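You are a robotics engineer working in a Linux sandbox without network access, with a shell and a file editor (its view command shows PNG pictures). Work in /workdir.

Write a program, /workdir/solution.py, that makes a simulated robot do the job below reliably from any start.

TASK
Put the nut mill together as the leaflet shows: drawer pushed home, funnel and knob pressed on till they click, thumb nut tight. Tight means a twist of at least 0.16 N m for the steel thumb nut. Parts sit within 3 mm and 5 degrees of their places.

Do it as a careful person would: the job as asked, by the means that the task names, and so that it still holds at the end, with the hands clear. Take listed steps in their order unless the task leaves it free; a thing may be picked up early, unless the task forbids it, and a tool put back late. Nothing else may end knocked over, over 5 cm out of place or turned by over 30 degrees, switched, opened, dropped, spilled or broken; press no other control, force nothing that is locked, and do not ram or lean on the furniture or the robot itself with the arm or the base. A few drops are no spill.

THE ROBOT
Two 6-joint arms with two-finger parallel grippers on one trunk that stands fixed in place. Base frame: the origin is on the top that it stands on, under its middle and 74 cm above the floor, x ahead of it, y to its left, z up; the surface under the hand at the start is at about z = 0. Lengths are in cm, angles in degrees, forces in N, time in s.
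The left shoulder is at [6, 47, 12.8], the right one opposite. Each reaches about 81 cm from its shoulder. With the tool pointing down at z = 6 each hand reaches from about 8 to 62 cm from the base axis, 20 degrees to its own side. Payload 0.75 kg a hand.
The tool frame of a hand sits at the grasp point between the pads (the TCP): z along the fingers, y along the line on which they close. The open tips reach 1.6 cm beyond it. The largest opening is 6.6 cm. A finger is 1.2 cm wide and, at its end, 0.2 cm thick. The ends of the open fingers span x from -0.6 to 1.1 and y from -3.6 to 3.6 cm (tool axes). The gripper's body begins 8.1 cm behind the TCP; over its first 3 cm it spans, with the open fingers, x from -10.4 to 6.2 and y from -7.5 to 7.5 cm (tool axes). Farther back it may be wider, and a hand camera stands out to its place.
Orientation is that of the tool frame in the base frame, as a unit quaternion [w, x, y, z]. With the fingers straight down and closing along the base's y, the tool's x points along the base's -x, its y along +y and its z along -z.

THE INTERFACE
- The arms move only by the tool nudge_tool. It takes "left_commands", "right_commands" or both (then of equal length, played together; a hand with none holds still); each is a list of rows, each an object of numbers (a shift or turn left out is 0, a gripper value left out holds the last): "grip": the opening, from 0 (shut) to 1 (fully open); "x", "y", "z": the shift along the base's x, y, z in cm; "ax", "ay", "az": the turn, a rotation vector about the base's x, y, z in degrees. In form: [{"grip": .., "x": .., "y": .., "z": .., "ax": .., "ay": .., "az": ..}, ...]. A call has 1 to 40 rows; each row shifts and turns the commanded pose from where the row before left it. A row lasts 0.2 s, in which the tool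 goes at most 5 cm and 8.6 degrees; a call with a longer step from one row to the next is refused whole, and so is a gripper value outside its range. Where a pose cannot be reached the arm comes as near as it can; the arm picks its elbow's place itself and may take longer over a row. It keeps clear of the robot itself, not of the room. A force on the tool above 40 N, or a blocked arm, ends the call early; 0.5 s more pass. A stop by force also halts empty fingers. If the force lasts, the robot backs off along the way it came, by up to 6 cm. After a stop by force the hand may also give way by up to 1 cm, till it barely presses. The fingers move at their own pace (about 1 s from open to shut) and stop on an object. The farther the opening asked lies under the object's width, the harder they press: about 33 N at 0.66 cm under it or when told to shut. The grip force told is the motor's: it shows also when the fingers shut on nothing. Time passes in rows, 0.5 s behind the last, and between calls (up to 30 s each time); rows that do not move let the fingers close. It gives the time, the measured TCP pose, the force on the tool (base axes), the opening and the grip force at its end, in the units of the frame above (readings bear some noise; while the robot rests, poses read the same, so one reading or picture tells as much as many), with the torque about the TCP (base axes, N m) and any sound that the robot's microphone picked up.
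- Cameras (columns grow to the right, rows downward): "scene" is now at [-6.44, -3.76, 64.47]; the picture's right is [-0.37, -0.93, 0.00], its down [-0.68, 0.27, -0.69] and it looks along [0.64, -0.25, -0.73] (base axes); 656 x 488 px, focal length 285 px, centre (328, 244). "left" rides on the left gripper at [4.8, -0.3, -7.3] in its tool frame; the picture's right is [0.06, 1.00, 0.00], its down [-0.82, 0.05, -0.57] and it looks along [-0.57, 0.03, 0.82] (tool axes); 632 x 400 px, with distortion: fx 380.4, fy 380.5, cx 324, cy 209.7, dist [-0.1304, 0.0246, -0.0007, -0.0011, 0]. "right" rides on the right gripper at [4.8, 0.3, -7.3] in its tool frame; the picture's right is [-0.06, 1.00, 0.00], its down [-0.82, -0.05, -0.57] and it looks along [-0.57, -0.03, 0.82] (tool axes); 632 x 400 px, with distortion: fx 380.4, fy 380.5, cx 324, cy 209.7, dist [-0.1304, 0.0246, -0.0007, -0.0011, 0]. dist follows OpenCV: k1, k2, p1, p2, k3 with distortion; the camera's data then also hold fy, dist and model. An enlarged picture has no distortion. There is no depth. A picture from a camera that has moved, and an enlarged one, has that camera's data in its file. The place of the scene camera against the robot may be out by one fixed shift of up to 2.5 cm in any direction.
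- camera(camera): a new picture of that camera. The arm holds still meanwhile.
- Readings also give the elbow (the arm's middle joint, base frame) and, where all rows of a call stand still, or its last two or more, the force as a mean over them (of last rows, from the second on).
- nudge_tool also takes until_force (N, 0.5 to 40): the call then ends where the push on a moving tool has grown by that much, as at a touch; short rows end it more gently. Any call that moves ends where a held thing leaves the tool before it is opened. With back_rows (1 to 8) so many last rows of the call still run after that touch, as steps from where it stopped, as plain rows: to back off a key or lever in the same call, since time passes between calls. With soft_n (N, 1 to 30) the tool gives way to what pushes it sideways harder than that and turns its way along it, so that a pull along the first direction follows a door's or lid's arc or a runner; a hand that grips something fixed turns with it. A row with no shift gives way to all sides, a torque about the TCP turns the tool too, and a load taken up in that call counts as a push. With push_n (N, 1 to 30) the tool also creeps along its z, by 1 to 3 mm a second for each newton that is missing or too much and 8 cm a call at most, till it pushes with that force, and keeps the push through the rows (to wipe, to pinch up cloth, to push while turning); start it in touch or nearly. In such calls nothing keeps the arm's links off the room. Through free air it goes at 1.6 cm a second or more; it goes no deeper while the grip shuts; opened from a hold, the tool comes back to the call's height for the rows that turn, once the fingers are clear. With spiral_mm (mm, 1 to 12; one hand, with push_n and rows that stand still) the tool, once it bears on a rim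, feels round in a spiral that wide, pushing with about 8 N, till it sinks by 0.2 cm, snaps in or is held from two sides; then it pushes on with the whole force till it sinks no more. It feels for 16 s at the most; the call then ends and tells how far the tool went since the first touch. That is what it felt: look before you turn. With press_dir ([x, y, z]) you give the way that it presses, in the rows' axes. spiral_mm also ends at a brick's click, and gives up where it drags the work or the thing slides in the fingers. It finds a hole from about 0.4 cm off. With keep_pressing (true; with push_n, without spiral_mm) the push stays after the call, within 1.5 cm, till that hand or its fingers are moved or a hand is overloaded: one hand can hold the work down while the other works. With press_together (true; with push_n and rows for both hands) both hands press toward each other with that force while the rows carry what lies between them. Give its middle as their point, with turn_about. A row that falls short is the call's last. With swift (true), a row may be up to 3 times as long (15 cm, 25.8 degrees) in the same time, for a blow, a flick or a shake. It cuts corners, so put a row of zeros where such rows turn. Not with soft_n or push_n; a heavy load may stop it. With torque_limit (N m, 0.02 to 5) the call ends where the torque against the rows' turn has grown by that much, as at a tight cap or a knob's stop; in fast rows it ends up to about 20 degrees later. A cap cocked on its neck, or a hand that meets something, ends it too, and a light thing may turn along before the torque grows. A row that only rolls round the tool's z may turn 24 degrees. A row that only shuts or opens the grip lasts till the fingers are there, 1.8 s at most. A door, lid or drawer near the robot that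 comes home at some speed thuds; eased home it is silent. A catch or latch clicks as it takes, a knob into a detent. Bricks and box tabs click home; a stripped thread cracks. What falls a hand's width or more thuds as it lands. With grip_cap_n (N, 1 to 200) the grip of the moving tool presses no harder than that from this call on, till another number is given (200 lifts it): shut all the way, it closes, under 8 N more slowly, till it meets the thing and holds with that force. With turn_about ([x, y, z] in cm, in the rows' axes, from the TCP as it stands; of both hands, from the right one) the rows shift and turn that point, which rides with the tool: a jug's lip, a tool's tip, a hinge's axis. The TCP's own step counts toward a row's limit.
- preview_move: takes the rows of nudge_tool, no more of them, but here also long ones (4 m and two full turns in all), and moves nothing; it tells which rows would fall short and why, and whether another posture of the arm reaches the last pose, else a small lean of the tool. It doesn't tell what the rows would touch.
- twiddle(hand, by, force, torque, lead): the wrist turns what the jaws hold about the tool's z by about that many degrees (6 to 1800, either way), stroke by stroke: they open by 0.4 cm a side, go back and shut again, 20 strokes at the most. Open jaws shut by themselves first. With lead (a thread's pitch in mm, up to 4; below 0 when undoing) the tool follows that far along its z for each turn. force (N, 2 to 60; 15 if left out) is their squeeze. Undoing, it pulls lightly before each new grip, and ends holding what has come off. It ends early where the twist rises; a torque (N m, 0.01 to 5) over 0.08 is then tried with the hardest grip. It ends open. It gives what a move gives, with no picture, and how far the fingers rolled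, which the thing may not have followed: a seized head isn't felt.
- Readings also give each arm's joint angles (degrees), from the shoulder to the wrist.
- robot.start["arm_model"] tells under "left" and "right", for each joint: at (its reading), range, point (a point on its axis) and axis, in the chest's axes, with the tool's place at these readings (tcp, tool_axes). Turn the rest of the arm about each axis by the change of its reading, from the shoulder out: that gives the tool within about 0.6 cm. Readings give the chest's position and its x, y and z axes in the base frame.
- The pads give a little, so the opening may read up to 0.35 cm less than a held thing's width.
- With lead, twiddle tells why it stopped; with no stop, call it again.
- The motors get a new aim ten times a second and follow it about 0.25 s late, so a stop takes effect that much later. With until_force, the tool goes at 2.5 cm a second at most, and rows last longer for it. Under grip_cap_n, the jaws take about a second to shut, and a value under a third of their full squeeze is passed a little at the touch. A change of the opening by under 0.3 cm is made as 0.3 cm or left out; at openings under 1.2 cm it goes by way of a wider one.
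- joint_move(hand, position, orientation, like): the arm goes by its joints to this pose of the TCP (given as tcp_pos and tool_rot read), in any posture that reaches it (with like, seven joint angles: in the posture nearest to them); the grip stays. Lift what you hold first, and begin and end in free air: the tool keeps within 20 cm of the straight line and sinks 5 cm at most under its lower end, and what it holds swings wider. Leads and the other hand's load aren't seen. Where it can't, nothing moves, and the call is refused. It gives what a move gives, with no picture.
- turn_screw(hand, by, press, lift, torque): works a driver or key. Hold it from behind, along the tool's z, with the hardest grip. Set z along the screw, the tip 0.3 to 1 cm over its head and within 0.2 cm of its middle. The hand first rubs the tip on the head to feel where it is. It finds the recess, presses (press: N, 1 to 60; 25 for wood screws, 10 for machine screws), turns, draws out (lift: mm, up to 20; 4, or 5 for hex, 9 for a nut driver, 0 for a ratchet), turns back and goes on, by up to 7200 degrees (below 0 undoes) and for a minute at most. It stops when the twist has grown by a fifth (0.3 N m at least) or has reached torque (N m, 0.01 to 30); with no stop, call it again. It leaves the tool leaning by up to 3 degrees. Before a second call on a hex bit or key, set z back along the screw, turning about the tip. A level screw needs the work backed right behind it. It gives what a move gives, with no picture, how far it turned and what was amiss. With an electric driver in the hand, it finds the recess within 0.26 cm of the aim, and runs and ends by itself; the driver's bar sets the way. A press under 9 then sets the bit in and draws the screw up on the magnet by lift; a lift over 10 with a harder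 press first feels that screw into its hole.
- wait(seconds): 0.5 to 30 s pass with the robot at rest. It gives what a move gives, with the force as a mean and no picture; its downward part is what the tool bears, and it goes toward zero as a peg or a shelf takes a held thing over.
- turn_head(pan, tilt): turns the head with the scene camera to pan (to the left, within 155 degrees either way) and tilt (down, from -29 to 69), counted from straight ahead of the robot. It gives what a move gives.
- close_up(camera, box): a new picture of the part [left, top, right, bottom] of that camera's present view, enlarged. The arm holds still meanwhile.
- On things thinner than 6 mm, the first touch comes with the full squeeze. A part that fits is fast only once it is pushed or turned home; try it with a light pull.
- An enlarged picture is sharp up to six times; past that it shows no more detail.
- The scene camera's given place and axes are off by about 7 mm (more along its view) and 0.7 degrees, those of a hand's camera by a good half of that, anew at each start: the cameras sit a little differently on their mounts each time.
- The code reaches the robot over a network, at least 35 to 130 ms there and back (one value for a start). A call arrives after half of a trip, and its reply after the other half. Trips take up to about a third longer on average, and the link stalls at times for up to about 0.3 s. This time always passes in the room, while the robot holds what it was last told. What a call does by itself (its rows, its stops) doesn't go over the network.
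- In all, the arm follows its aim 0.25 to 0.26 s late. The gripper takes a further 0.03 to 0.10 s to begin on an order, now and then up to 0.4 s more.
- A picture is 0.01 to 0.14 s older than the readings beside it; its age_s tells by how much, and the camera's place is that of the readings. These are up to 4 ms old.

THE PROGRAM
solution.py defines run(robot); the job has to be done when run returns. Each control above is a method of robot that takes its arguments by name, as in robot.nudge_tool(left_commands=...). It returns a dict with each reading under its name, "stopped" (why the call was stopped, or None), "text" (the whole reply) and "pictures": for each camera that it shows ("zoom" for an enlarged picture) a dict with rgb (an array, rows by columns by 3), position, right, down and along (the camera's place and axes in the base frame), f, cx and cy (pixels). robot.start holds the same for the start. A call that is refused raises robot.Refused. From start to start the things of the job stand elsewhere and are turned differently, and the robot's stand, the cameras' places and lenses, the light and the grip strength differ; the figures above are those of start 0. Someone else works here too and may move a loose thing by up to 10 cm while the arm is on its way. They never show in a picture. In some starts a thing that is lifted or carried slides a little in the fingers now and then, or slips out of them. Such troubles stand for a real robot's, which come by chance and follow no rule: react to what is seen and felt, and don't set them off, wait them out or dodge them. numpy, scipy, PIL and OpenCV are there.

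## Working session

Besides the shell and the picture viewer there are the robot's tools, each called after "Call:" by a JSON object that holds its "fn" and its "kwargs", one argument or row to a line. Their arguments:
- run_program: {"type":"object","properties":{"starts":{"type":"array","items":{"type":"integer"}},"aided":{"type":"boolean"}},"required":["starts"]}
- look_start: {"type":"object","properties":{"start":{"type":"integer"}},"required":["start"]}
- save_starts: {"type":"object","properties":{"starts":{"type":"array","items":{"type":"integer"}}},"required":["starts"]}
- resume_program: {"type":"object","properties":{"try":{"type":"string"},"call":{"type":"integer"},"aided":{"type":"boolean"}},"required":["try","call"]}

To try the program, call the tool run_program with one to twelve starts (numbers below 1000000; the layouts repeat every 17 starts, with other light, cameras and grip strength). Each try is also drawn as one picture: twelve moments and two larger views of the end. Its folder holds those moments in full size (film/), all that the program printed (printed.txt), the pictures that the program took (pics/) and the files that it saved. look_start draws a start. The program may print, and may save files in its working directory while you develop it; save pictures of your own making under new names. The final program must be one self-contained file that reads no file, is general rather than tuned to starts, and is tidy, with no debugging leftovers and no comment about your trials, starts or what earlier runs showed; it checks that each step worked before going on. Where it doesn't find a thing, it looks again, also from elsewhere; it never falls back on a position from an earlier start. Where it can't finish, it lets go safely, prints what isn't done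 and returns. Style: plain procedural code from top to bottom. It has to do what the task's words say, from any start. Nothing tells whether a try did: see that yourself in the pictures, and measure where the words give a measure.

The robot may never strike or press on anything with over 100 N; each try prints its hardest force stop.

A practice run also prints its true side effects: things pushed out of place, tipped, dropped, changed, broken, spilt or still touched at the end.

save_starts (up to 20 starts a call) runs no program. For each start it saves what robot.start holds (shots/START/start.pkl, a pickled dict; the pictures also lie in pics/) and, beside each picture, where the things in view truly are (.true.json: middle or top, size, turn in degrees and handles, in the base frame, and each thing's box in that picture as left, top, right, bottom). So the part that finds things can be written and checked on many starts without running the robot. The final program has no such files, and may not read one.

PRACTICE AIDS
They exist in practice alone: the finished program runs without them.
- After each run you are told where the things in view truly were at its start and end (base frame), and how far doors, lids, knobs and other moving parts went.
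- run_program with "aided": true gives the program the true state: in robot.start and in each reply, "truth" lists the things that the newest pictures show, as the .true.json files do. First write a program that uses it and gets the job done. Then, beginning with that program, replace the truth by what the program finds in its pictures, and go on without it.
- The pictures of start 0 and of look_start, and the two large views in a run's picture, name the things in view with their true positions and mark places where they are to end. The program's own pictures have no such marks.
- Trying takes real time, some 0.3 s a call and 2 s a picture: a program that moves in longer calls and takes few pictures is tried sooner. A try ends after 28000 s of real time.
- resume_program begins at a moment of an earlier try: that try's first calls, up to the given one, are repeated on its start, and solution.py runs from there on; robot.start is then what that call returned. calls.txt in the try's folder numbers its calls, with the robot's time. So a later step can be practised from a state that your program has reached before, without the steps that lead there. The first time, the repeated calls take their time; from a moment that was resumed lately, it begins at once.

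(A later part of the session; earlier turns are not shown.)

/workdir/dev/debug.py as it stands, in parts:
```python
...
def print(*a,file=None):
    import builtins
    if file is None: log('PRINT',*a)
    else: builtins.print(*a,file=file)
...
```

Call:
{"fn": "run_program", "kwargs": {
  "starts": [248,249,250,251,252,253,254,255,256,257,258,259]
}}

```text
start 248: the program ran to its end; ended at 1878 s after 1197 calls; force stops 0; side effects: none; picture: runs/070_start248/film.png
truly, at the start (base frame, cm): red mill body middle [31.4, -18.1, 9.2], turned -91.0 degrees; wooden mill drawer middle [21.8, 6.4, 2.3], turned -27.0 degrees; toothed ring middle [42.6, 14.2, 1.5], turned 177.0 degrees; brass bush middle [45.9, -18.4, 0.5], turned 56.0 degrees; grinding cone middle [37.3, -5.0, 4.3], turned 0.0 degrees; iron crank middle [46.8, -47.4, 1.1], turned -71.0 degrees; black washer middle [21.7, -50.0, 0.4], turned 48.0 degrees; cream feed funnel middle [44.6, -33.3, 3.2], turned 90.0 degrees; wooden crank knob middle [27.5, -43.2, 1.6], turned 78.0 degrees; steel thumb nut middle [33.1, -34.7, 0.8], turned -26.0 degrees; long sleeve middle [46.0, 46.5, 5.6], turned 90.0 degrees; steel spout middle [38.7, 42.7, 2.0], turned 90.0 degrees; hopper middle [44.5, 33.0, 3.9], turned 90.0 degrees; peg board middle [46.0, 55.5, 1.5], turned -90.0 degrees; green portion slide middle [29.5, 35.3, 1.6], turned 0.0 degrees; long sleeve middle [46.0, 64.5, 5.6], turned 90.0 degrees
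truly, at the end (base frame, cm): red mill body middle [31.5, -17.5, 9.2], turned -88.0 degrees; wooden mill drawer middle [33.4, -17.5, 3.7], turned -88.0 degrees; toothed ring middle [35.4, -17.4, 9.0], turned 91.0 degrees; brass bush middle [35.4, -17.3, 7.2], turned -68.0 degrees; grinding cone middle [35.4, -17.4, 12.0], turned -177.0 degrees; iron crank middle [35.6, -21.5, 15.8], turned -87.0 degrees; black washer middle [35.4, -17.4, 16.8], turned 104.0 degrees; cream feed funnel middle [35.4, -17.4, 10.7], turned 135.0 degrees; wooden crank knob middle [35.8, -26.0, 16.9], turned 90.0 degrees; steel thumb nut middle [35.4, -17.4, 18.0], turned -20.0 degrees; long sleeve middle [46.0, 46.5, 5.6], turned 90.0 degrees; steel spout middle [38.7, 42.7, 2.0], turned 90.0 degrees; filler base middle [27.5, 55.5, 8.7], turned -90.0 degrees; green portion slide middle [29.5, 35.3, 1.6], turned 0.0 degrees; hopper middle [44.5, 33.0, 3.9], turned 90.0 degrees; peg board middle [46.0, 55.5, 1.5], turned -90.0 degrees
Trying again: the left arm was stopped: stopped in row 14 (left hand): the held thing left the tool; the commanded pose is now the measured one.
Trying again: the right arm was stopped: stopped in row 7 (right hand): the arm was blocked; the commanded pose is now the measured one.
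Trying again: the right arm was stopped: stopped in row 15 (right hand): the held thing left the tool; the commanded pose is now the measured one.
Trying again: the crank is not in the hand.
The nut mill is assembled.

start 249: the program ran to its end; ended at 1168 s after 713 calls; force stops 0; side effects: none; picture: runs/070_start249/film.png
truly, at the start (base frame, cm): red mill body middle [31.3, -10.2, 9.2], turned -77.0 degrees; wooden mill drawer middle [20.3, 9.6, 2.3], turned -99.0 degrees; toothed ring middle [46.9, 9.3, 1.5], turned -10.0 degrees; brass bush middle [47.0, -10.2, 0.5], turned -85.0 degrees; grinding cone middle [39.4, 9.3, 4.3], turned 45.0 degrees; iron crank middle [29.1, -31.7, 1.1], turned 28.0 degrees; black washer middle [25.1, -40.5, 0.4], turned -119.0 degrees; cream feed funnel middle [44.4, -31.0, 3.2], turned 91.0 degrees; wooden crank knob middle [18.5, -29.9, 1.6], turned -22.0 degrees; steel thumb nut middle [44.5, -42.3, 0.8], turned -38.0 degrees; green hopper lid middle [29.5, 23.0, 1.6], turned 90.0 degrees; leaflet middle [61.9, -17.0, 13.3], turned -90.0 degrees; hopper middle [44.5, 33.0, 3.9], turned 90.0 degrees; green portion slide middle [29.5, 35.3, 1.6], turned 0.0 degrees
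truly, at the end (base frame, cm): red mill body middle [31.3, -10.2, 9.2], turned -77.0 degrees; wooden mill drawer middle [33.3, -9.8, 3.7], turned -77.0 degrees; toothed ring middle [35.1, -9.4, 9.0], turned -75.0 degrees; brass bush middle [35.1, -9.3, 7.2], turned -68.0 degrees; grinding cone middle [35.2, -9.3, 12.0], turned -77.0 degrees; iron crank middle [36.1, -13.3, 15.8], turned -77.0 degrees; black washer middle [35.2, -9.4, 16.8], turned -73.0 degrees; cream feed funnel middle [35.2, -9.3, 10.7], turned 121.0 degrees; wooden crank knob middle [37.2, -17.7, 16.9], turned -40.0 degrees; steel thumb nut middle [35.2, -9.3, 18.0], turned 10.0 degrees; long sleeve middle [46.0, 46.5, 5.6], turned 90.0 degrees; steel spout middle [38.7, 42.7, 2.0], turned 90.0 degrees; filler base middle [27.5, 55.5, 8.7], turned -90.0 degrees; green portion slide middle [29.5, 35.3, 1.6], turned 0.0 degrees; hopper middle [44.5, 33.0, 3.9], turned 90.0 degrees; peg board middle [46.0, 55.5, 1.5], turned -90.0 degrees
Trying again: the right arm was stopped: stopped in row 15 (right hand): the held thing left the tool; the commanded pose is now the measured one.
The nut mill is assembled.

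start 250: the program ran to its end; ended at 1218 s after 721 calls; force stops 0; side effects: none; picture: runs/070_start250/film.png
truly, at the start (base frame, cm): red mill body middle [33.2, -18.0, 9.2], turned -89.0 degrees; wooden mill drawer middle [21.2, 2.2, 2.3], turned -173.0 degrees; toothed ring middle [43.7, -3.0, 1.5], turned -95.0 degrees; brass bush middle [37.6, 11.1, 0.5], turned 137.0 degrees; grinding cone middle [43.9, 18.0, 4.3], turned 19.0 degrees; iron crank middle [47.7, -46.6, 1.1], turned -175.0 degrees; black washer middle [48.4, -12.9, 0.4], turned -110.0 degrees; cream feed funnel middle [42.0, -35.8, 3.2], turned 82.0 degrees; wooden crank knob middle [48.1, -22.0, 1.6], turned -130.0 degrees; steel thumb nut middle [14.0, -35.0, 0.8], turned 77.0 degrees; green hopper lid middle [29.5, 23.0, 1.6], turned 90.0 degrees; hopper middle [44.5, 33.0, 3.9], turned 90.0 degrees; leaflet middle [61.9, -17.0, 13.3], turned -90.0 degrees; green portion slide middle [29.5, 35.3, 1.6], turned 0.0 degrees; steel spout middle [38.7, 42.7, 2.0], turned 90.0 degrees
truly, at the end (base frame, cm): red mill body middle [33.2, -18.0, 9.2], turned -89.0 degrees; wooden mill drawer middle [35.1, -18.0, 3.7], turned -89.0 degrees; toothed ring middle [37.0, -18.0, 9.0], turned -89.0 degrees; grinding cone middle [37.1, -18.0, 12.0], turned -89.0 degrees; iron crank middle [37.2, -22.1, 15.8], turned -89.0 degrees; black washer middle [37.1, -18.0, 16.8], turned 109.0 degrees; cream feed funnel middle [37.1, -18.0, 10.7], turned 78.0 degrees; wooden crank knob middle [37.2, -26.6, 16.9], turned -140.0 degrees; steel thumb nut middle [37.1, -18.0, 18.0], turned 78.0 degrees; long sleeve middle [46.0, 46.5, 5.6], turned 90.0 degrees; steel spout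 middle [38.7, 42.7, 2.0], turned 90.0 degrees; filler base middle [27.5, 55.5, 8.7], turned -90.0 degrees; green portion slide middle [29.5, 35.3, 1.6], turned 0.0 degrees; hopper middle [44.5, 33.0, 3.9], turned 90.0 degrees; long sleeve middle [46.0, 64.5, 5.6], turned 90.0 degrees; peg board middle [46.0, 55.5, 1.5], turned -90.0 degrees
The nut mill is assembled.

start 251: the program ran to its end; ended at 1051 s after 637 calls; force stops 0; side effects: none; picture: runs/070_start251/film.png
truly, at the start (base frame, cm): red mill body middle [32.1, -17.0, 9.2], turned -90.0 degrees; wooden mill drawer middle [31.1, -1.7, 2.3], turned -84.0 degrees; toothed ring middle [44.0, -3.7, 1.5], turned -84.0 degrees; brass bush middle [18.6, 3.1, 0.5], turned -56.0 degrees; grinding cone middle [25.5, 9.2, 4.3], turned -131.0 degrees; iron crank middle [26.0, -36.7, 1.1], turned 138.0 degrees; black washer middle [13.3, -10.0, 0.4], turned -127.0 degrees; cream feed funnel middle [42.1, -35.1, 3.2], turned 2.0 degrees; wooden crank knob middle [7.0, -20.0, 1.6], turned 151.0 degrees; steel thumb nut middle [47.3, -21.8, 0.8], turned 125.0 degrees; green hopper lid middle [29.5, 23.0, 1.6], turned 90.0 degrees; leaflet middle [61.8, -18.7, 13.3], turned -91.0 degrees; hopper middle [44.5, 33.0, 3.9], turned 90.0 degrees; green portion slide middle [29.5, 35.3, 1.6], turned 0.0 degrees
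truly, at the end (base frame, cm): red mill body middle [32.1, -17.0, 9.2], turned -90.0 degrees; wooden mill drawer middle [34.1, -17.1, 3.7], turned -90.0 degrees; toothed ring middle [36.0, -17.0, 9.0], turned -90.0 degrees; grinding cone middle [36.0, -17.0, 12.0], turned -180.0 degrees; iron crank middle [36.0, -21.1, 15.8], turned -90.0 degrees; black washer middle [36.0, -17.0, 16.8], turned -173.0 degrees; cream feed funnel middle [36.0, -17.0, 10.7], turned -1.0 degrees; wooden crank knob middle [36.0, -25.6, 16.9], turned 79.0 degrees; steel thumb nut middle [36.0, -17.0, 18.0], turned 148.0 degrees; long sleeve middle [46.0, 46.5, 5.6], turned 90.0 degrees; steel spout middle [38.7, 42.7, 2.0], turned 90.0 degrees; filler base middle [27.5, 55.5, 8.7], turned -90.0 degrees; green portion slide middle [29.5, 35.3, 1.6], turned 0.0 degrees; hopper middle [44.5, 33.0, 3.9], turned 90.0 degrees; long sleeve middle [46.0, 64.5, 5.6], turned 90.0 degrees; peg board middle [46.0, 55.5, 1.5], turned -90.0 degrees
The nut mill is assembled.

start 252: the program ran to its end; ended at 1122 s after 691 calls; force stops 0; side effects: none; picture: runs/070_start252/film.png
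truly, at the start (base frame, cm): red mill body middle [32.9, -17.8, 9.2], turned -88.0 degrees; wooden mill drawer middle [18.2, 1.3, 2.3], turned -115.0 degrees; toothed ring middle [45.5, 4.0, 1.5], turned -32.0 degrees; brass bush middle [47.4, -11.8, 0.5], turned 103.0 degrees; grinding cone middle [41.2, 12.0, 4.3], turned -20.0 degrees; iron crank middle [11.9, -17.3, 1.1], turned -76.0 degrees; black washer middle [47.9, -17.6, 0.4], turned 35.0 degrees; cream feed funnel middle [38.6, -39.1, 3.2], turned 100.0 degrees; wooden crank knob middle [23.5, -51.2, 1.6], turned 80.0 degrees; steel thumb nut middle [28.0, -37.2, 0.8], turned -135.0 degrees; green hopper lid middle [29.5, 23.0, 1.6], turned 90.0 degrees; leaflet middle [61.9, -17.0, 13.3], turned -90.0 degrees; hopper middle [44.5, 33.0, 3.9], turned 90.0 degrees; green portion slide middle [29.5, 35.3, 1.6], turned 0.0 degrees
truly, at the end (base frame, cm): red mill body middle [32.9, -17.8, 9.2], turned -88.0 degrees; wooden mill drawer middle [34.9, -17.6, 3.7], turned -88.0 degrees; toothed ring middle [36.9, -17.6, 9.0], turned -88.0 degrees; brass bush middle [36.8, -17.6, 7.2], turned -21.0 degrees; grinding cone middle [36.8, -17.6, 12.0], turned -89.0 degrees; iron crank middle [36.9, -21.7, 15.8], turned -89.0 degrees; black washer middle [36.9, -17.7, 16.8], turned -70.0 degrees; cream feed funnel middle [36.8, -17.6, 10.7], turned 117.0 degrees; wooden crank knob middle [37.1, -26.3, 16.9], turned 91.0 degrees; steel thumb nut middle [36.8, -17.6, 18.0], turned -133.0 degrees; long sleeve middle [46.0, 46.5, 5.6], turned 90.0 degrees; steel spout middle [38.7, 42.7, 2.0], turned 90.0 degrees; filler base middle [27.5, 55.5, 8.7], turned -90.0 degrees; green portion slide middle [29.5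, 35.3, 1.6], turned 0.0 degrees; hopper middle [44.5, 33.0, 3.9], turned 90.0 degrees; long sleeve middle [46.0, 64.5, 5.6], turned 90.0 degrees
The nut mill is assembled.

start 253: the program ran to its end; ended at 1192 s after 760 calls; force stops 0; side effects: none; picture: runs/070_start253/film.png
truly, at the start (base frame, cm): red mill body middle [29.7, -17.0, 9.2], turned -90.0 degrees; wooden mill drawer middle [25.1, 1.7, 2.3], turned -118.0 degrees; toothed ring middle [45.7, -5.1, 1.5], turned 92.0 degrees; brass bush middle [41.3, 19.7, 0.5], turned -163.0 degrees; grinding cone middle [38.0, 11.8, 4.3], turned 161.0 degrees; iron crank middle [28.7, -36.7, 1.1], turned 79.0 degrees; black washer middle [46.4, -14.5, 0.4], turned -157.0 degrees; cream feed funnel middle [43.8, -33.1, 3.2], turned 94.0 degrees; wooden crank knob middle [11.5, -27.7, 1.6], turned -52.0 degrees; steel thumb nut middle [37.1, -45.0, 0.8], turned 131.0 degrees; green hopper lid middle [29.5, 23.0, 1.6], turned 90.0 degrees; leaflet middle [62.1, -20.6, 13.3], turned -90.0 degrees; hopper middle [44.5, 33.0, 3.9], turned 90.0 degrees; green portion slide middle [29.5, 35.3, 1.6], turned 0.0 degrees
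truly, at the end (base frame, cm): red mill body middle [29.7, -17.0, 9.2], turned -90.0 degrees; wooden mill drawer middle [31.6, -16.9, 3.7], turned -90.0 degrees; toothed ring middle [33.5, -17.0, 9.0], turned 90.0 degrees; grinding cone middle [33.6, -16.9, 12.0], turned 89.0 degrees; iron crank middle [33.5, -21.1, 15.8], turned -91.0 degrees; black washer middle [33.6, -17.0, 16.8], turned -152.0 degrees; cream feed funnel middle [33.6, -16.9, 10.7], turned 117.0 degrees; wooden crank knob middle [33.5, -25.6, 16.9], turned -105.0 degrees; steel thumb nut middle [33.6, -16.9, 18.0], turned 173.0 degrees; long sleeve middle [46.0, 46.5, 5.6], turned 90.0 degrees; steel spout middle [38.7, 42.7, 2.0], turned 90.0 degrees; filler base middle [27.5, 55.5, 8.7], turned -90.0 degrees; green portion slide middle [29.5, 35.3, 1.6], turned 0.0 degrees; hopper middle [44.5, 33.0, 3.9], turned 90.0 degrees; long sleeve middle [46.0, 64.5, 5.6], turned 90.0 degrees; peg board middle [46.0, 55.5, 1.5], turned -90.0 degrees
Trying again: the funnel is not in the hand.
Trying again: the funnel is not in the hand.
The nut mill is assembled.

start 254: the program ran to its end; ended at 1198 s after 708 calls; force stops 0; side effects: none; picture: runs/070_start254/film.png
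truly, at the start (base frame, cm): red mill body middle [31.6, -17.6, 9.2], turned -87.0 degrees; wooden mill drawer middle [21.4, 6.3, 2.3], turned 69.0 degrees; toothed ring middle [33.9, 5.2, 1.5], turned -91.0 degrees; brass bush middle [41.6, 10.0, 0.5], turned 83.0 degrees; grinding cone middle [43.7, -3.6, 4.3], turned 22.0 degrees; iron crank middle [2.3, -28.6, 1.1], turned 113.0 degrees; black washer middle [21.0, -32.7, 0.4], turned 153.0 degrees; cream feed funnel middle [40.0, -39.7, 3.2], turned 159.0 degrees; wooden crank knob middle [24.7, -45.5, 1.6], turned 141.0 degrees; steel thumb nut middle [47.1, -17.6, 0.8], turned 4.0 degrees; long sleeve middle [46.0, 46.5, 5.6], turned 90.0 degrees; steel spout middle [38.7, 42.7, 2.0], turned 90.0 degrees; hopper middle [44.5, 33.0, 3.9], turned 90.0 degrees; peg board middle [46.0, 55.5, 1.5], turned -90.0 degrees; green portion slide middle [29.5, 35.3, 1.6], turned 0.0 degrees; long sleeve middle [46.0, 64.5, 5.6], turned 90.0 degrees
truly, at the end (base frame, cm): red mill body middle [31.6, -17.6, 9.2], turned -87.0 degrees; wooden mill drawer middle [33.6, -17.5, 3.7], turned -87.0 degrees; toothed ring middle [35.5, -17.4, 9.0], turned -87.0 degrees; brass bush middle [35.5, -17.4, 7.2], turned -14.0 degrees; grinding cone middle [35.5, -17.4, 12.0], turned 4.0 degrees; iron crank middle [35.8, -21.5, 15.8], turned -86.0 degrees; black washer middle [35.6, -17.4, 16.8], turned 153.0 degrees; cream feed funnel middle [35.5, -17.4, 10.7], turned 177.0 degrees; wooden crank knob middle [36.1, -26.0, 16.9], turned 143.0 degrees; steel thumb nut middle [35.5, -17.4, 18.0], turned 50.0 degrees; long sleeve middle [46.0, 46.5, 5.6], turned 90.0 degrees; steel spout middle [38.7, 42.7, 2.0], turned 90.0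 degrees; green portion slide middle [29.5, 35.3, 1.6], turned 0.0 degrees; hopper middle [44.5, 33.0, 3.9], turned 90.0 degrees; filler base middle [27.5, 55.5, 8.7], turned -90.0 degrees; green hopper lid middle [29.5, 23.0, 1.6], turned 90.0 degrees
Trying again: the knob is not in the hand.
The nut mill is assembled.

start 255: the program ran to its end; ended at 1022 s after 633 calls; force stops 0; side effects: none; picture: runs/070_start255/film.png
truly, at the start (base frame, cm): red mill body middle [33.6, -17.5, 9.2], turned -94.0 degrees; wooden mill drawer middle [28.9, 3.1, 2.3], turned -100.0 degrees; toothed ring middle [47.5, 10.5, 1.5], turned -2.0 degrees; brass bush middle [32.3, 13.6, 0.5], turned -131.0 degrees; grinding cone middle [37.2, 14.9, 4.3], turned -84.0 degrees; iron crank middle [25.3, -36.6, 1.1], turned -56.0 degrees; black washer middle [43.5, -4.6, 0.4], turned -29.0 degrees; cream feed funnel middle [40.2, -34.2, 3.2], turned 100.0 degrees; wooden crank knob middle [39.2, -48.7, 1.6], turned 163.0 degrees; steel thumb nut middle [19.1, -26.2, 0.8], turned -89.0 degrees; green hopper lid middle [29.5, 23.0, 1.6], turned 90.0 degrees; leaflet middle [61.5, -15.9, 13.3], turned -89.0 degrees; hopper middle [44.5, 33.0, 3.9], turned 90.0 degrees; green portion slide middle [29.5, 35.3, 1.6], turned 0.0 degrees
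truly, at the end (base frame, cm): red mill body middle [33.6, -17.5, 9.2], turned -94.0 degrees; wooden mill drawer middle [35.5, -17.8, 3.7], turned -94.0 degrees; toothed ring middle [37.5, -17.8, 9.0], turned -94.0 degrees; grinding cone middle [37.5, -17.8, 12.0], turned -95.0 degrees; iron crank middle [37.2, -21.9, 15.8], turned -95.0 degrees; black washer middle [37.6, -17.9, 16.8], turned 3.0 degrees; cream feed funnel middle [37.5, -17.8, 10.7], turned 96.0 degrees; wooden crank knob middle [36.8, -26.4, 16.9], turned -150.0 degrees; steel thumb nut middle [37.5, -17.8, 18.0], turned -113.0 degrees; long sleeve middle [46.0, 46.5, 5.6], turned 90.0 degrees; steel spout middle [38.7, 42.7, 2.0], turned 90.0 degrees; filler base middle [27.5, 55.5, 8.7], turned -90.0 degrees; green portion slide middle [29.5, 35.3, 1.6], turned 0.0 degrees; hopper middle [44.5, 33.0, 3.9], turned 90.0 degrees; long sleeve middle [46.0, 64.5, 5.6], turned 90.0 degrees; peg board middle [46.0, 55.5, 1.5], turned -90.0 degrees
The nut mill is assembled.

start 256: the program ran to its end; ended at 1267 s after 776 calls; force stops 0; side effects: none; picture: runs/070_start256/film.png
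truly, at the start (base frame, cm): red mill body middle [32.1, -17.0, 9.2], turned -90.0 degrees; wooden mill drawer middle [18.5, 2.3, 2.3], turned -122.0 degrees; toothed ring middle [49.3, 12.0, 1.5], turned 171.0 degrees; brass bush middle [39.4, 0.1, 0.5], turned 114.0 degrees; grinding cone middle [14.8, -10.9, 4.3], turned 179.0 degrees; iron crank middle [46.9, -15.4, 1.1], turned 89.0 degrees; black washer middle [4.2, -32.4, 0.4], turned 139.0 degrees; cream feed funnel middle [36.5, -33.2, 3.2], turned 90.0 degrees; wooden crank knob middle [33.3, -48.2, 1.6], turned -88.0 degrees; steel thumb nut middle [11.8, -16.8, 0.8], turned 129.0 degrees; long sleeve middle [46.0, 46.5, 5.6], turned 90.0 degrees; steel spout middle [38.7, 42.7, 2.0], turned 90.0 degrees; hopper middle [44.5, 33.0, 3.9], turned 90.0 degrees; peg board middle [46.0, 55.5, 1.5], turned -90.0 degrees; green portion slide middle [29.5, 35.3, 1.6], turned 0.0 degrees; long sleeve middle [46.0, 64.5, 5.6], turned 90.0 degrees
truly, at the end (base frame, cm): red mill body middle [32.1, -17.0, 9.2], turned -90.0 degrees; wooden mill drawer middle [34.1, -17.1, 3.7], turned -90.0 degrees; toothed ring middle [36.0, -17.0, 9.0], turned 90.0 degrees; brass bush middle [36.0, -17.0, 7.2], turned -10.0 degrees; grinding cone middle [36.0, -17.0, 12.0], turned 179.0 degrees; iron crank middle [36.0, -21.1, 15.8], turned -91.0 degrees; black washer middle [36.1, -17.0, 16.8], turned 134.0 degrees; cream feed funnel middle [36.0, -17.0, 10.7], turned 90.0 degrees; wooden crank knob middle [35.9, -25.6, 16.9], turned -59.0 degrees; steel thumb nut middle [36.0, -17.0, 18.0], turned -35.0 degrees; long sleeve middle [46.0, 46.5, 5.6], turned 90.0 degrees; steel spout middle [38.7, 42.7, 2.0], turned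 90.0 degrees; filler base middle [27.5, 55.5, 8.7], turned -90.0 degrees; green portion slide middle [29.5, 35.3, 1.6], turned 0.0 degrees; hopper middle [44.5, 33.0, 3.9], turned 90.0 degrees; long sleeve middle [46.0, 64.5, 5.6], turned 90.0 degrees
Trying again: the right arm was stopped: stopped in row 6 (right hand): the held thing left the tool; the commanded pose is now the measured one.
Trying again: the right arm was stopped: stopped in row 6 (right hand): the held thing left the tool; the commanded pose is now the measured one.
The nut mill is assembled.

start 257: the program ran to its end; ended at 1041 s after 643 calls; force stops 0; side effects: none; picture: runs/070_start257/film.png
truly, at the start (base frame, cm): red mill body middle [32.1, -16.2, 9.2], turned -93.0 degrees; wooden mill drawer middle [15.1, 4.4, 2.3], turned 177.0 degrees; toothed ring middle [38.3, 11.2, 1.5], turned 21.0 degrees; brass bush middle [46.4, -11.1, 0.5], turned 135.0 degrees; grinding cone middle [46.0, 16.8, 4.3], turned 15.0 degrees; iron crank middle [21.3, -34.1, 1.1], turned 97.0 degrees; black washer middle [35.8, -0.2, 0.4], turned -89.0 degrees; cream feed funnel middle [42.8, -37.7, 3.2], turned -164.0 degrees; wooden crank knob middle [11.5, -15.2, 1.6], turned 119.0 degrees; steel thumb nut middle [33.7, -49.4, 0.8], turned -30.0 degrees; green hopper lid middle [29.5, 23.0, 1.6], turned 90.0 degrees; leaflet middle [61.4, -20.8, 13.3], turned -90.0 degrees; hopper middle [44.5, 33.0, 3.9], turned 90.0 degrees; green portion slide middle [29.5, 35.3, 1.6], turned 0.0 degrees; steel spout middle [38.7, 42.7, 2.0], turned 90.0 degrees
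truly, at the end (base frame, cm): red mill body middle [32.1, -16.2, 9.2], turned -93.0 degrees; wooden mill drawer middle [34.1, -16.2, 3.7], turned -93.0 degrees; toothed ring middle [36.0, -16.3, 9.0], turned -92.0 degrees; brass bush middle [36.1, -16.3, 7.2], turned 163.0 degrees; grinding cone middle [36.0, -16.4, 12.0], turned -93.0 degrees; iron crank middle [35.8, -20.5, 15.8], turned -93.0 degrees; black washer middle [36.1, -16.4, 16.8], turned -97.0 degrees; cream feed funnel middle [36.0, -16.4, 10.7], turned -151.0 degrees; wooden crank knob middle [35.6, -25.0, 16.9], turned 48.0 degrees; steel thumb nut middle [36.0, -16.4, 18.0], turned 8.0 degrees; long sleeve middle [46.0, 46.5, 5.6], turned 90.0 degrees; steel spout middle [38.7, 42.7, 2.0], turned 90.0 degrees; green portion slide middle [29.5, 35.3, 1.6], turned 0.0 degrees; hopper middle [44.5, 33.0, 3.9], turned 90.0 degrees; filler base middle [27.5, 55.5, 8.7], turned -90.0 degrees; green hopper lid middle [29.5, 23.0, 1.6], turned 90.0 degrees
The nut mill is assembled.

start 258: the program ran to its end; ended at 1053 s after 634 calls; force stops 0; side effects: none; picture: runs/070_start258/film.png
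truly, at the start (base frame, cm): red mill body middle [31.7, -15.1, 9.2], turned -78.0 degrees; wooden mill drawer middle [21.6, 5.3, 2.3], turned 49.0 degrees; toothed ring middle [36.8, 1.3, 1.5], turned -167.0 degrees; brass bush middle [40.7, 8.7, 0.5], turned -11.0 degrees; grinding cone middle [35.5, 11.0, 4.3], turned 12.0 degrees; iron crank middle [22.4, -32.4, 1.1], turned 95.0 degrees; black washer middle [14.4, -35.4, 0.4], turned -5.0 degrees; cream feed funnel middle [37.5, -37.5, 3.2], turned -7.0 degrees; wooden crank knob middle [24.2, -41.9, 1.6], turned 138.0 degrees; steel thumb nut middle [12.5, -22.4, 0.8], turned -167.0 degrees; long sleeve middle [46.0, 46.5, 5.6], turned 90.0 degrees; steel spout middle [38.7, 42.7, 2.0], turned 90.0 degrees; hopper middle [44.5, 33.0, 3.9], turned 90.0 degrees; long sleeve middle [46.0, 64.5, 5.6], turned 90.0 degrees; peg board middle [46.0, 55.5, 1.5], turned -90.0 degrees; leaflet middle [61.9, 55.5, 13.3], turned -90.0 degrees
truly, at the end (base frame, cm): red mill body middle [31.7, -15.1, 9.2], turned -78.0 degrees; wooden mill drawer middle [33.6, -14.7, 3.7], turned -78.0 degrees; toothed ring middle [35.5, -14.3, 9.0], turned 102.0 degrees; grinding cone middle [35.6, -14.2, 12.0], turned 12.0 degrees; iron crank middle [36.4, -18.3, 15.8], turned -78.0 degrees; black washer middle [35.6, -14.3, 16.8], turned -17.0 degrees; cream feed funnel middle [35.6, -14.2, 10.7], turned 5.0 degrees; wooden crank knob middle [37.3, -22.7, 16.9], turned 158.0 degrees; steel thumb nut middle [35.6, -14.2, 18.0], turned 157.0 degrees; long sleeve middle [46.0, 46.5, 5.6], turned 90.0 degrees; steel spout middle [38.7, 42.7, 2.0], turned 90.0 degrees; filler base middle [27.5, 55.5, 8.7], turned -90.0 degrees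; green portion slide middle [29.5, 35.3, 1.6], turned 0.0 degrees; hopper middle [44.5, 33.0, 3.9], turned 90.0 degrees; long sleeve middle [46.0, 64.5, 5.6], turned 90.0 degrees; peg board middle [46.0, 55.5, 1.5], turned -90.0 degrees
The nut mill is assembled.

start 259: the program ran to its end; ended at 1056 s after 662 calls; force stops 0; side effects: none; picture: runs/070_start259/film.png
truly, at the start (base frame, cm): red mill body middle [33.5, -16.0, 9.2], turned -88.0 degrees; wooden mill drawer middle [29.6, -0.5, 2.3], turned -90.0 degrees; toothed ring middle [44.5, -0.1, 1.5], turned 130.0 degrees; brass bush middle [33.0, 8.3, 0.5], turned -160.0 degrees; grinding cone middle [43.5, 13.2, 4.3], turned -122.0 degrees; iron crank middle [37.4, -48.8, 1.1], turned 1.0 degrees; black washer middle [46.2, -29.2, 0.4], turned 152.0 degrees; cream feed funnel middle [34.6, -37.3, 3.2], turned 106.0 degrees; wooden crank knob middle [13.3, -32.3, 1.6], turned -89.0 degrees; steel thumb nut middle [18.2, -27.5, 0.8], turned 20.0 degrees; green hopper lid middle [29.5, 23.0, 1.6], turned 90.0 degrees; leaflet middle [61.2, -19.4, 13.3], turned -90.0 degrees; hopper middle [44.5, 33.0, 3.9], turned 90.0 degrees; green portion slide middle [29.5, 35.3, 1.6], turned 0.0 degrees
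truly, at the end (base frame, cm): red mill body middle [33.5, -16.0, 9.2], turned -88.0 degrees; wooden mill drawer middle [35.4, -16.0, 3.7], turned -88.0 degrees; toothed ring middle [37.3, -15.9, 9.0], turned 92.0 degrees; brass bush middle [37.4, -15.8, 7.2], turned 146.0 degrees; grinding cone middle [37.4, -15.8, 12.0], turned -179.0 degrees; iron crank middle [37.5, -20.0, 15.8], turned -89.0 degrees; black washer middle [37.4, -15.9, 16.8], turned -170.0 degrees; cream feed funnel middle [37.4, -15.8, 10.7], turned 123.0 degrees; wooden crank knob middle [37.6, -24.5, 16.9], turned -139.0 degrees; steel thumb nut middle [37.4, -15.8, 18.0], turned 6.0 degrees; long sleeve middle [46.0, 46.5, 5.6], turned 90.0 degrees; steel spout middle [38.7, 42.7, 2.0], turned 90.0 degrees; filler base middle [27.5, 55.5, 8.7], turned -90.0 degrees; green portion slide middle [29.5, 35.3, 1.6], turned 0.0 degrees; hopper middle [44.5, 33.0, 3.9], turned 90.0 degrees; long sleeve middle [46.0, 64.5, 5.6], turned 90.0 degrees
The nut mill is assembled.
```

View /workdir/runs/070_start248/film.png

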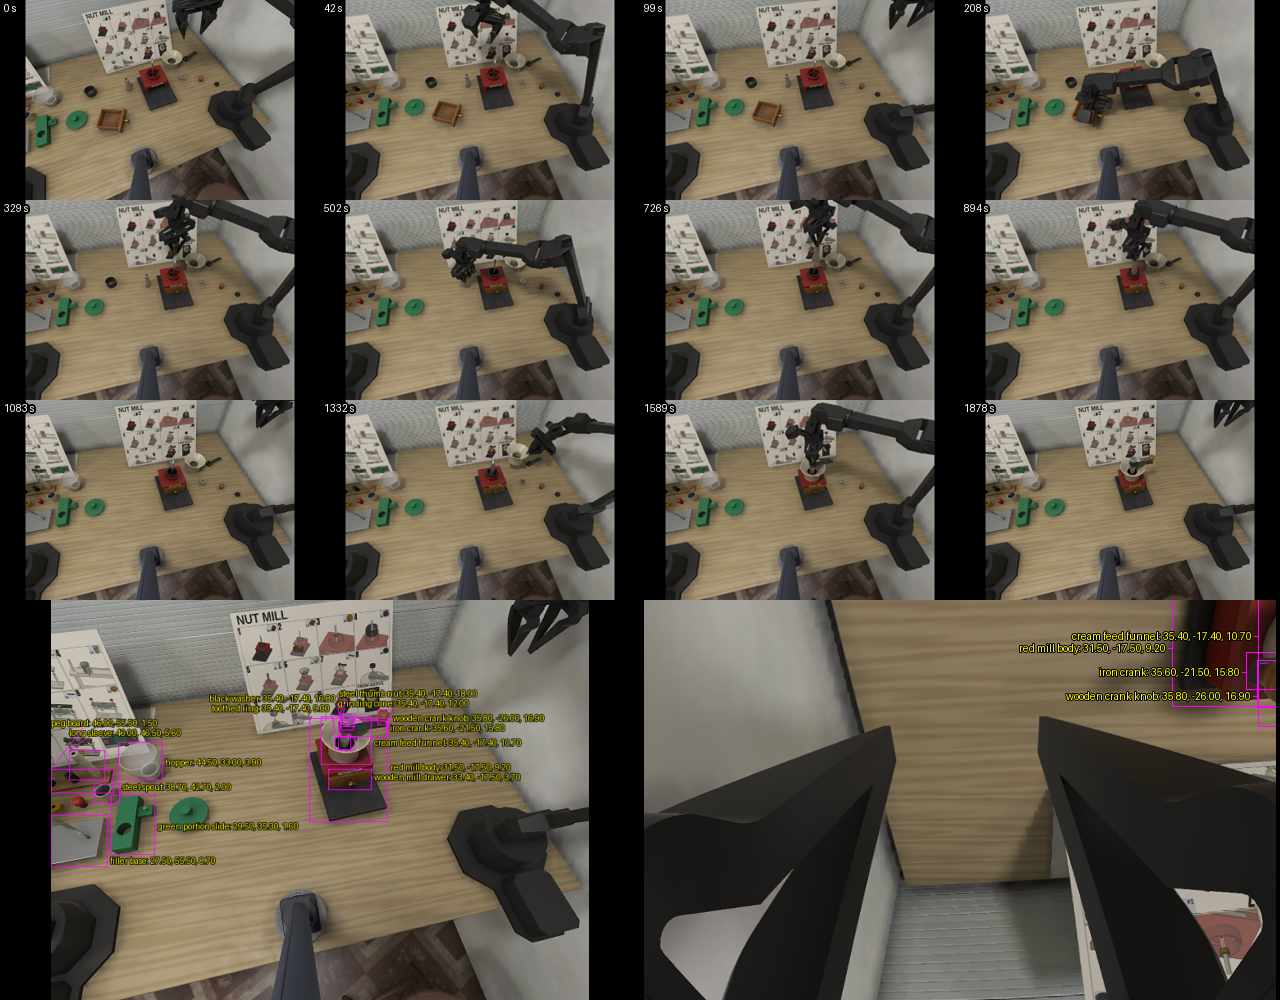

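```bash
cd /workdir; ls runs/070_start248/film | head -20; ls runs/070_start248/pics | wc -l; python3 - <<'EOF'
from PIL import Image
import glob
ims=[]
for s in range(248,260):
    fs=sorted(glob.glob('runs/070_start%d/pics/*.png'%s))
    ims.append((s,fs[-1]))
W=Image.new('RGB',(4*330,3*330))
for i,(s,f) in enumerate(ims):
    im=Image.open(f).convert('RGB'); im.thumbnail((330,330)); W.paste(im,(i%4*330,i//4*330))
W.save('pics/ends70.png'); print(ims[0])
EOF
```

```text
00_0s.png
01_42s.png
02_99s.png
03_208s.png
04_329s.png
05_502s.png
06_726s.png
07_894s.png
08_1083s.png
09_1332s.png
10_1589s.png
11_1878s.png
342
(248, 'runs/070_start248/pics/998_zoom.png')
```

View /workdir/pics/ends70.png

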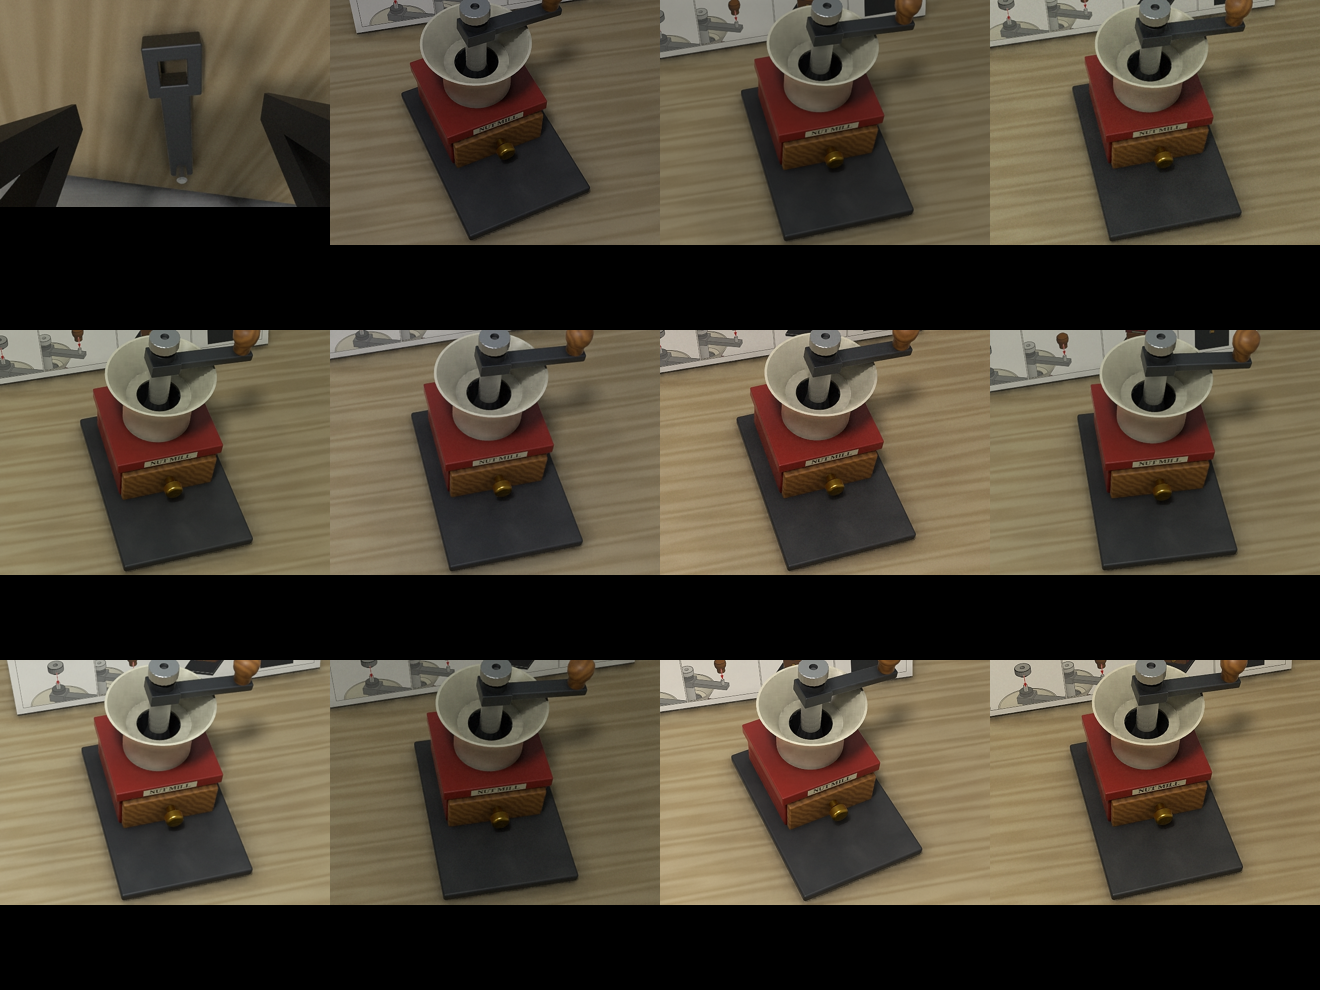

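```bash
cd /workdir && python3 - <<'EOF'
from PIL import Image, ImageDraw
import glob,os
T={}
for l in open('runs/070_start248/calls.txt'):
    p=l.split()
    if p[0].isdigit(): T[int(p[0])]=float(p[1])
fs=sorted(glob.glob('runs/070_start248/pics/*.png'),key=lambda f:int(os.path.basename(f).split('_')[0]))
fs=[f for f in fs if 560<T.get(int(os.path.basename(f).split('_')[0]),0)<1110]
print(len(fs),[(os.path.basename(f)[:-4],round(T[int(os.path.basename(f).split('_')[0])])) for f in fs][:80])
EOF
sed -n 57,152p src/i_fit.py
```

```text
18 [('372_zoom', 619), ('373_right', 620), ('496_zoom', 776), ('497_right', 777), ('600_zoom', 906), ('601_right', 908), ('704_zoom', 1035), ('708_zoom', 1039), ('710_zoom', 1041), ('711_scene', 1042), ('712_zoom', 1043), ('713_zoom', 1044), ('714_zoom', 1045), ('715_zoom', 1046), ('716_zoom', 1047), ('717_zoom', 1049), ('719_zoom', 1051), ('720_right', 1052)]
def aim_at_seat(arm):
    """Bring the held part over its way in, look at both it and the mill, and choose the seat."""
    job, name = arm.job, arm.held
    cost, seat = best_seat(arm, name, arm.grip, opening(arm), least=-0.5)
    if np.isinf(cost):
        put_down(arm)
        raise Trouble(f'the {name} cannot be fitted as it sits in the hand')
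    travel(arm, carrying(arm, way_in(name, seat)[0]))
    measure_grip(arm)
    view = hand_view(arm)
    view.blockers.append((SHAPES[name], view.tool @ arm.grip))
    if name == 'knob':
        view.blockers += things_in_sight(job, without='crank')
        if not refit_crank(job, view, seat, [0.4, 0.4, 0.06, 0.5, 0.5, 3]):
            put_down(arm)
            raise Trouble('the crank does not show under the knob')
        return nearest_seat(job, name, seat)
    if name == 'drawer':
        mill = job.mill
        found = follow_mill(job, mill_view(job), 3.0)
        move_mill(job, job.mill if pose_gap(mill, job.mill) > 0.15 else mill)
    else:
        found = follow_mill(job, view, seat[2, 3] + GATE[name])
    if not found:
        raise Trouble('the mill is not where it was')
    return nearest_seat(job, name, seat)


def height_over(arm, seat):
    return (inverse(seat) @ tool(arm) @ arm.grip)[2, 3]


def peck(arm, line):
    """Try to lead the held part into its fit along the axis of this pose."""
    name, way = arm.held, -line[:3, 2]
    gate = GATE[name]
    if not advance(arm, carrying(arm, line @ shift(z=gate + 0.35)), way, 0.25):
        return False
    settle(arm, carrying(arm, line @ shift(z=gate + 0.3)), arm.grip[:3, 3], aside=0.07)
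    advance(arm, carrying(arm, line @ shift(z=gate - 0.55)), way, 0.2, loose=0.04)
    if height_over(arm, line) > gate - 0.27:
        return False
    for yaw in (0, 3, -3, 6, -6) if name in ('ring', 'crank') else (0,):
        advance(arm, carrying(arm, way_in(name, line)[-1] @ turn(z=yaw)), way, 0.6 if gate > 1.5 else 0.25, loose=0.12,
                ease=0.0 if name == 'nut' else 0.6)
        if height_over(arm, line) < ENTERED[name] or arm.job.clicks:
            return True
    return False


def lead_on(arm):
    """Lead the held part down over the shaft, collar or pin, feeling about where it meets a rim."""
    name = arm.held
    for pecks in PECKS:
        seat = aim_at_seat(arm)
        glide(arm, carrying(arm, seat @ shift(z=ENTRY[name] + 1.3)))
        advance(arm, carrying(arm, seat @ shift(z=GATE[name] + 1.2)), -seat[:3, 2], 1.0)
        for x, y, yaw in pecks:
            if peck(arm, seat @ standing(x, y, yaw * bool(PERIOD[name]))):
                return
            glide(arm, shift(z=max(0.8, GATE[name] + 0.8 - height_over(arm, seat))) @ tool(arm), 0.5)
        glide(arm, shift(z=ENTRY[name] + 2 - height_over(arm, seat)) @ tool(arm), 1.0)
    put_down(arm)
    raise Trouble(f'the {name} does not go on')


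def lead_drawer_in(arm):
    """Put the drawer's back end into the mill and slide it half way in."""
    for asides in ((0, 0.15, -0.15), (0, 0.3, -0.3)):
        seat = aim_at_seat(arm)
        way, (_, level, inside) = seat[:3, 0], way_in('drawer', seat)
        glide(arm, carrying(arm, level @ shift(-0.6, 0, 0.3)))
        back_end = moved(arm.grip, (10, 0, 1))
        for aside in asides:
            settle(arm, carrying(arm, level @ shift(0.9, aside, 0)), back_end, aside=0.07, height=0.15)
            if advance(arm, carrying(arm, level @ shift(2.6, aside, 0)), way, 0.4):
                advance(arm, carrying(arm, inside), way, 0.6, loose=0.05)
                return
            glide(arm, carrying(arm, level), step=0.4)
        glide(arm, carrying(arm, level @ shift(-1.4, 0, 2)))
    put_down(arm)
    raise Trouble('the drawer does not go into the mill')


def put_on(arm):
    """Put the held part on the mill and take the hand off it."""
    job, name = arm.job, arm.held
    job.clicks = 0
    if name == 'drawer':
        lead_drawer_in(arm)
        return let_go(arm, 4.5)
    lead_on(arm)
    if name == 'nut':
        roll_wrist(arm, 150, 10, torque_limit=0.15)
    let_go(arm, max(4.0, SHAFT_TOP + 2 - moved(tool(arm), (0, 0, TIP))[2]))
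```

```bash
cd /workdir && python3 - <<'EOF'
from PIL import Image, ImageDraw
import glob,os
fs=sorted(glob.glob('runs/070_start248/pics/*.png'),key=lambda f:int(os.path.basename(f).split('_')[0]))
fs=[f for f in fs if 340<int(os.path.basename(f).split('_')[0])<711]
print([os.path.basename(f) for f in fs])
fs=fs[-12:]
W=Image.new('RGB',(3*440,4*290))
for i,f in enumerate(fs):
    im=Image.open(f).convert('RGB'); im.thumbnail((440,290)); ImageDraw.Draw(im).text((3,3),os.path.basename(f),fill='yellow'); W.paste(im,(i%3*440,i//3*290))
W.save('pics/a248.png')
EOF
sed -n 1,12p src/i_fit.py
```

```text
['372_zoom.png', '373_right.png', '496_zoom.png', '497_right.png', '600_zoom.png', '601_right.png', '704_zoom.png', '708_zoom.png', '710_zoom.png']


# ---------------------------------------------------------------- fitting the parts

NUT_TWIST, NUT_TWIST_LEAST = 0.36, 0.27
THREAD_PITCH = 0.125
PECKS = [[(0, 0, 0), (0, 0, 0)]] + [[(*moved(turn(z=angle), (radius, 0, 0))[:2], yaw)
                                     for angle, yaw in zip(range(first, 360, 90), (twist, -twist) * 2)]
                                    for radius, first, twist in ((0.09, 0, 1.5), (0.16, 45, 3), (0.24, 0, 0))]
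SEAT_PLAY = {'drawer': [0.4, 0.15, 0.03, 0, 0, 1], 'ring': [0.08, 0.08, 0.3, 2, 2, 5],
             'cone': [0.05, 0.05, 0.3, 0.5, 0.5, 10], 'crank': [0.08, 0.08, 0.2, 1.5, 1.5, 10],
             'knob': [0.4, 0.4, 0.3, 2, 2, 0]}
```

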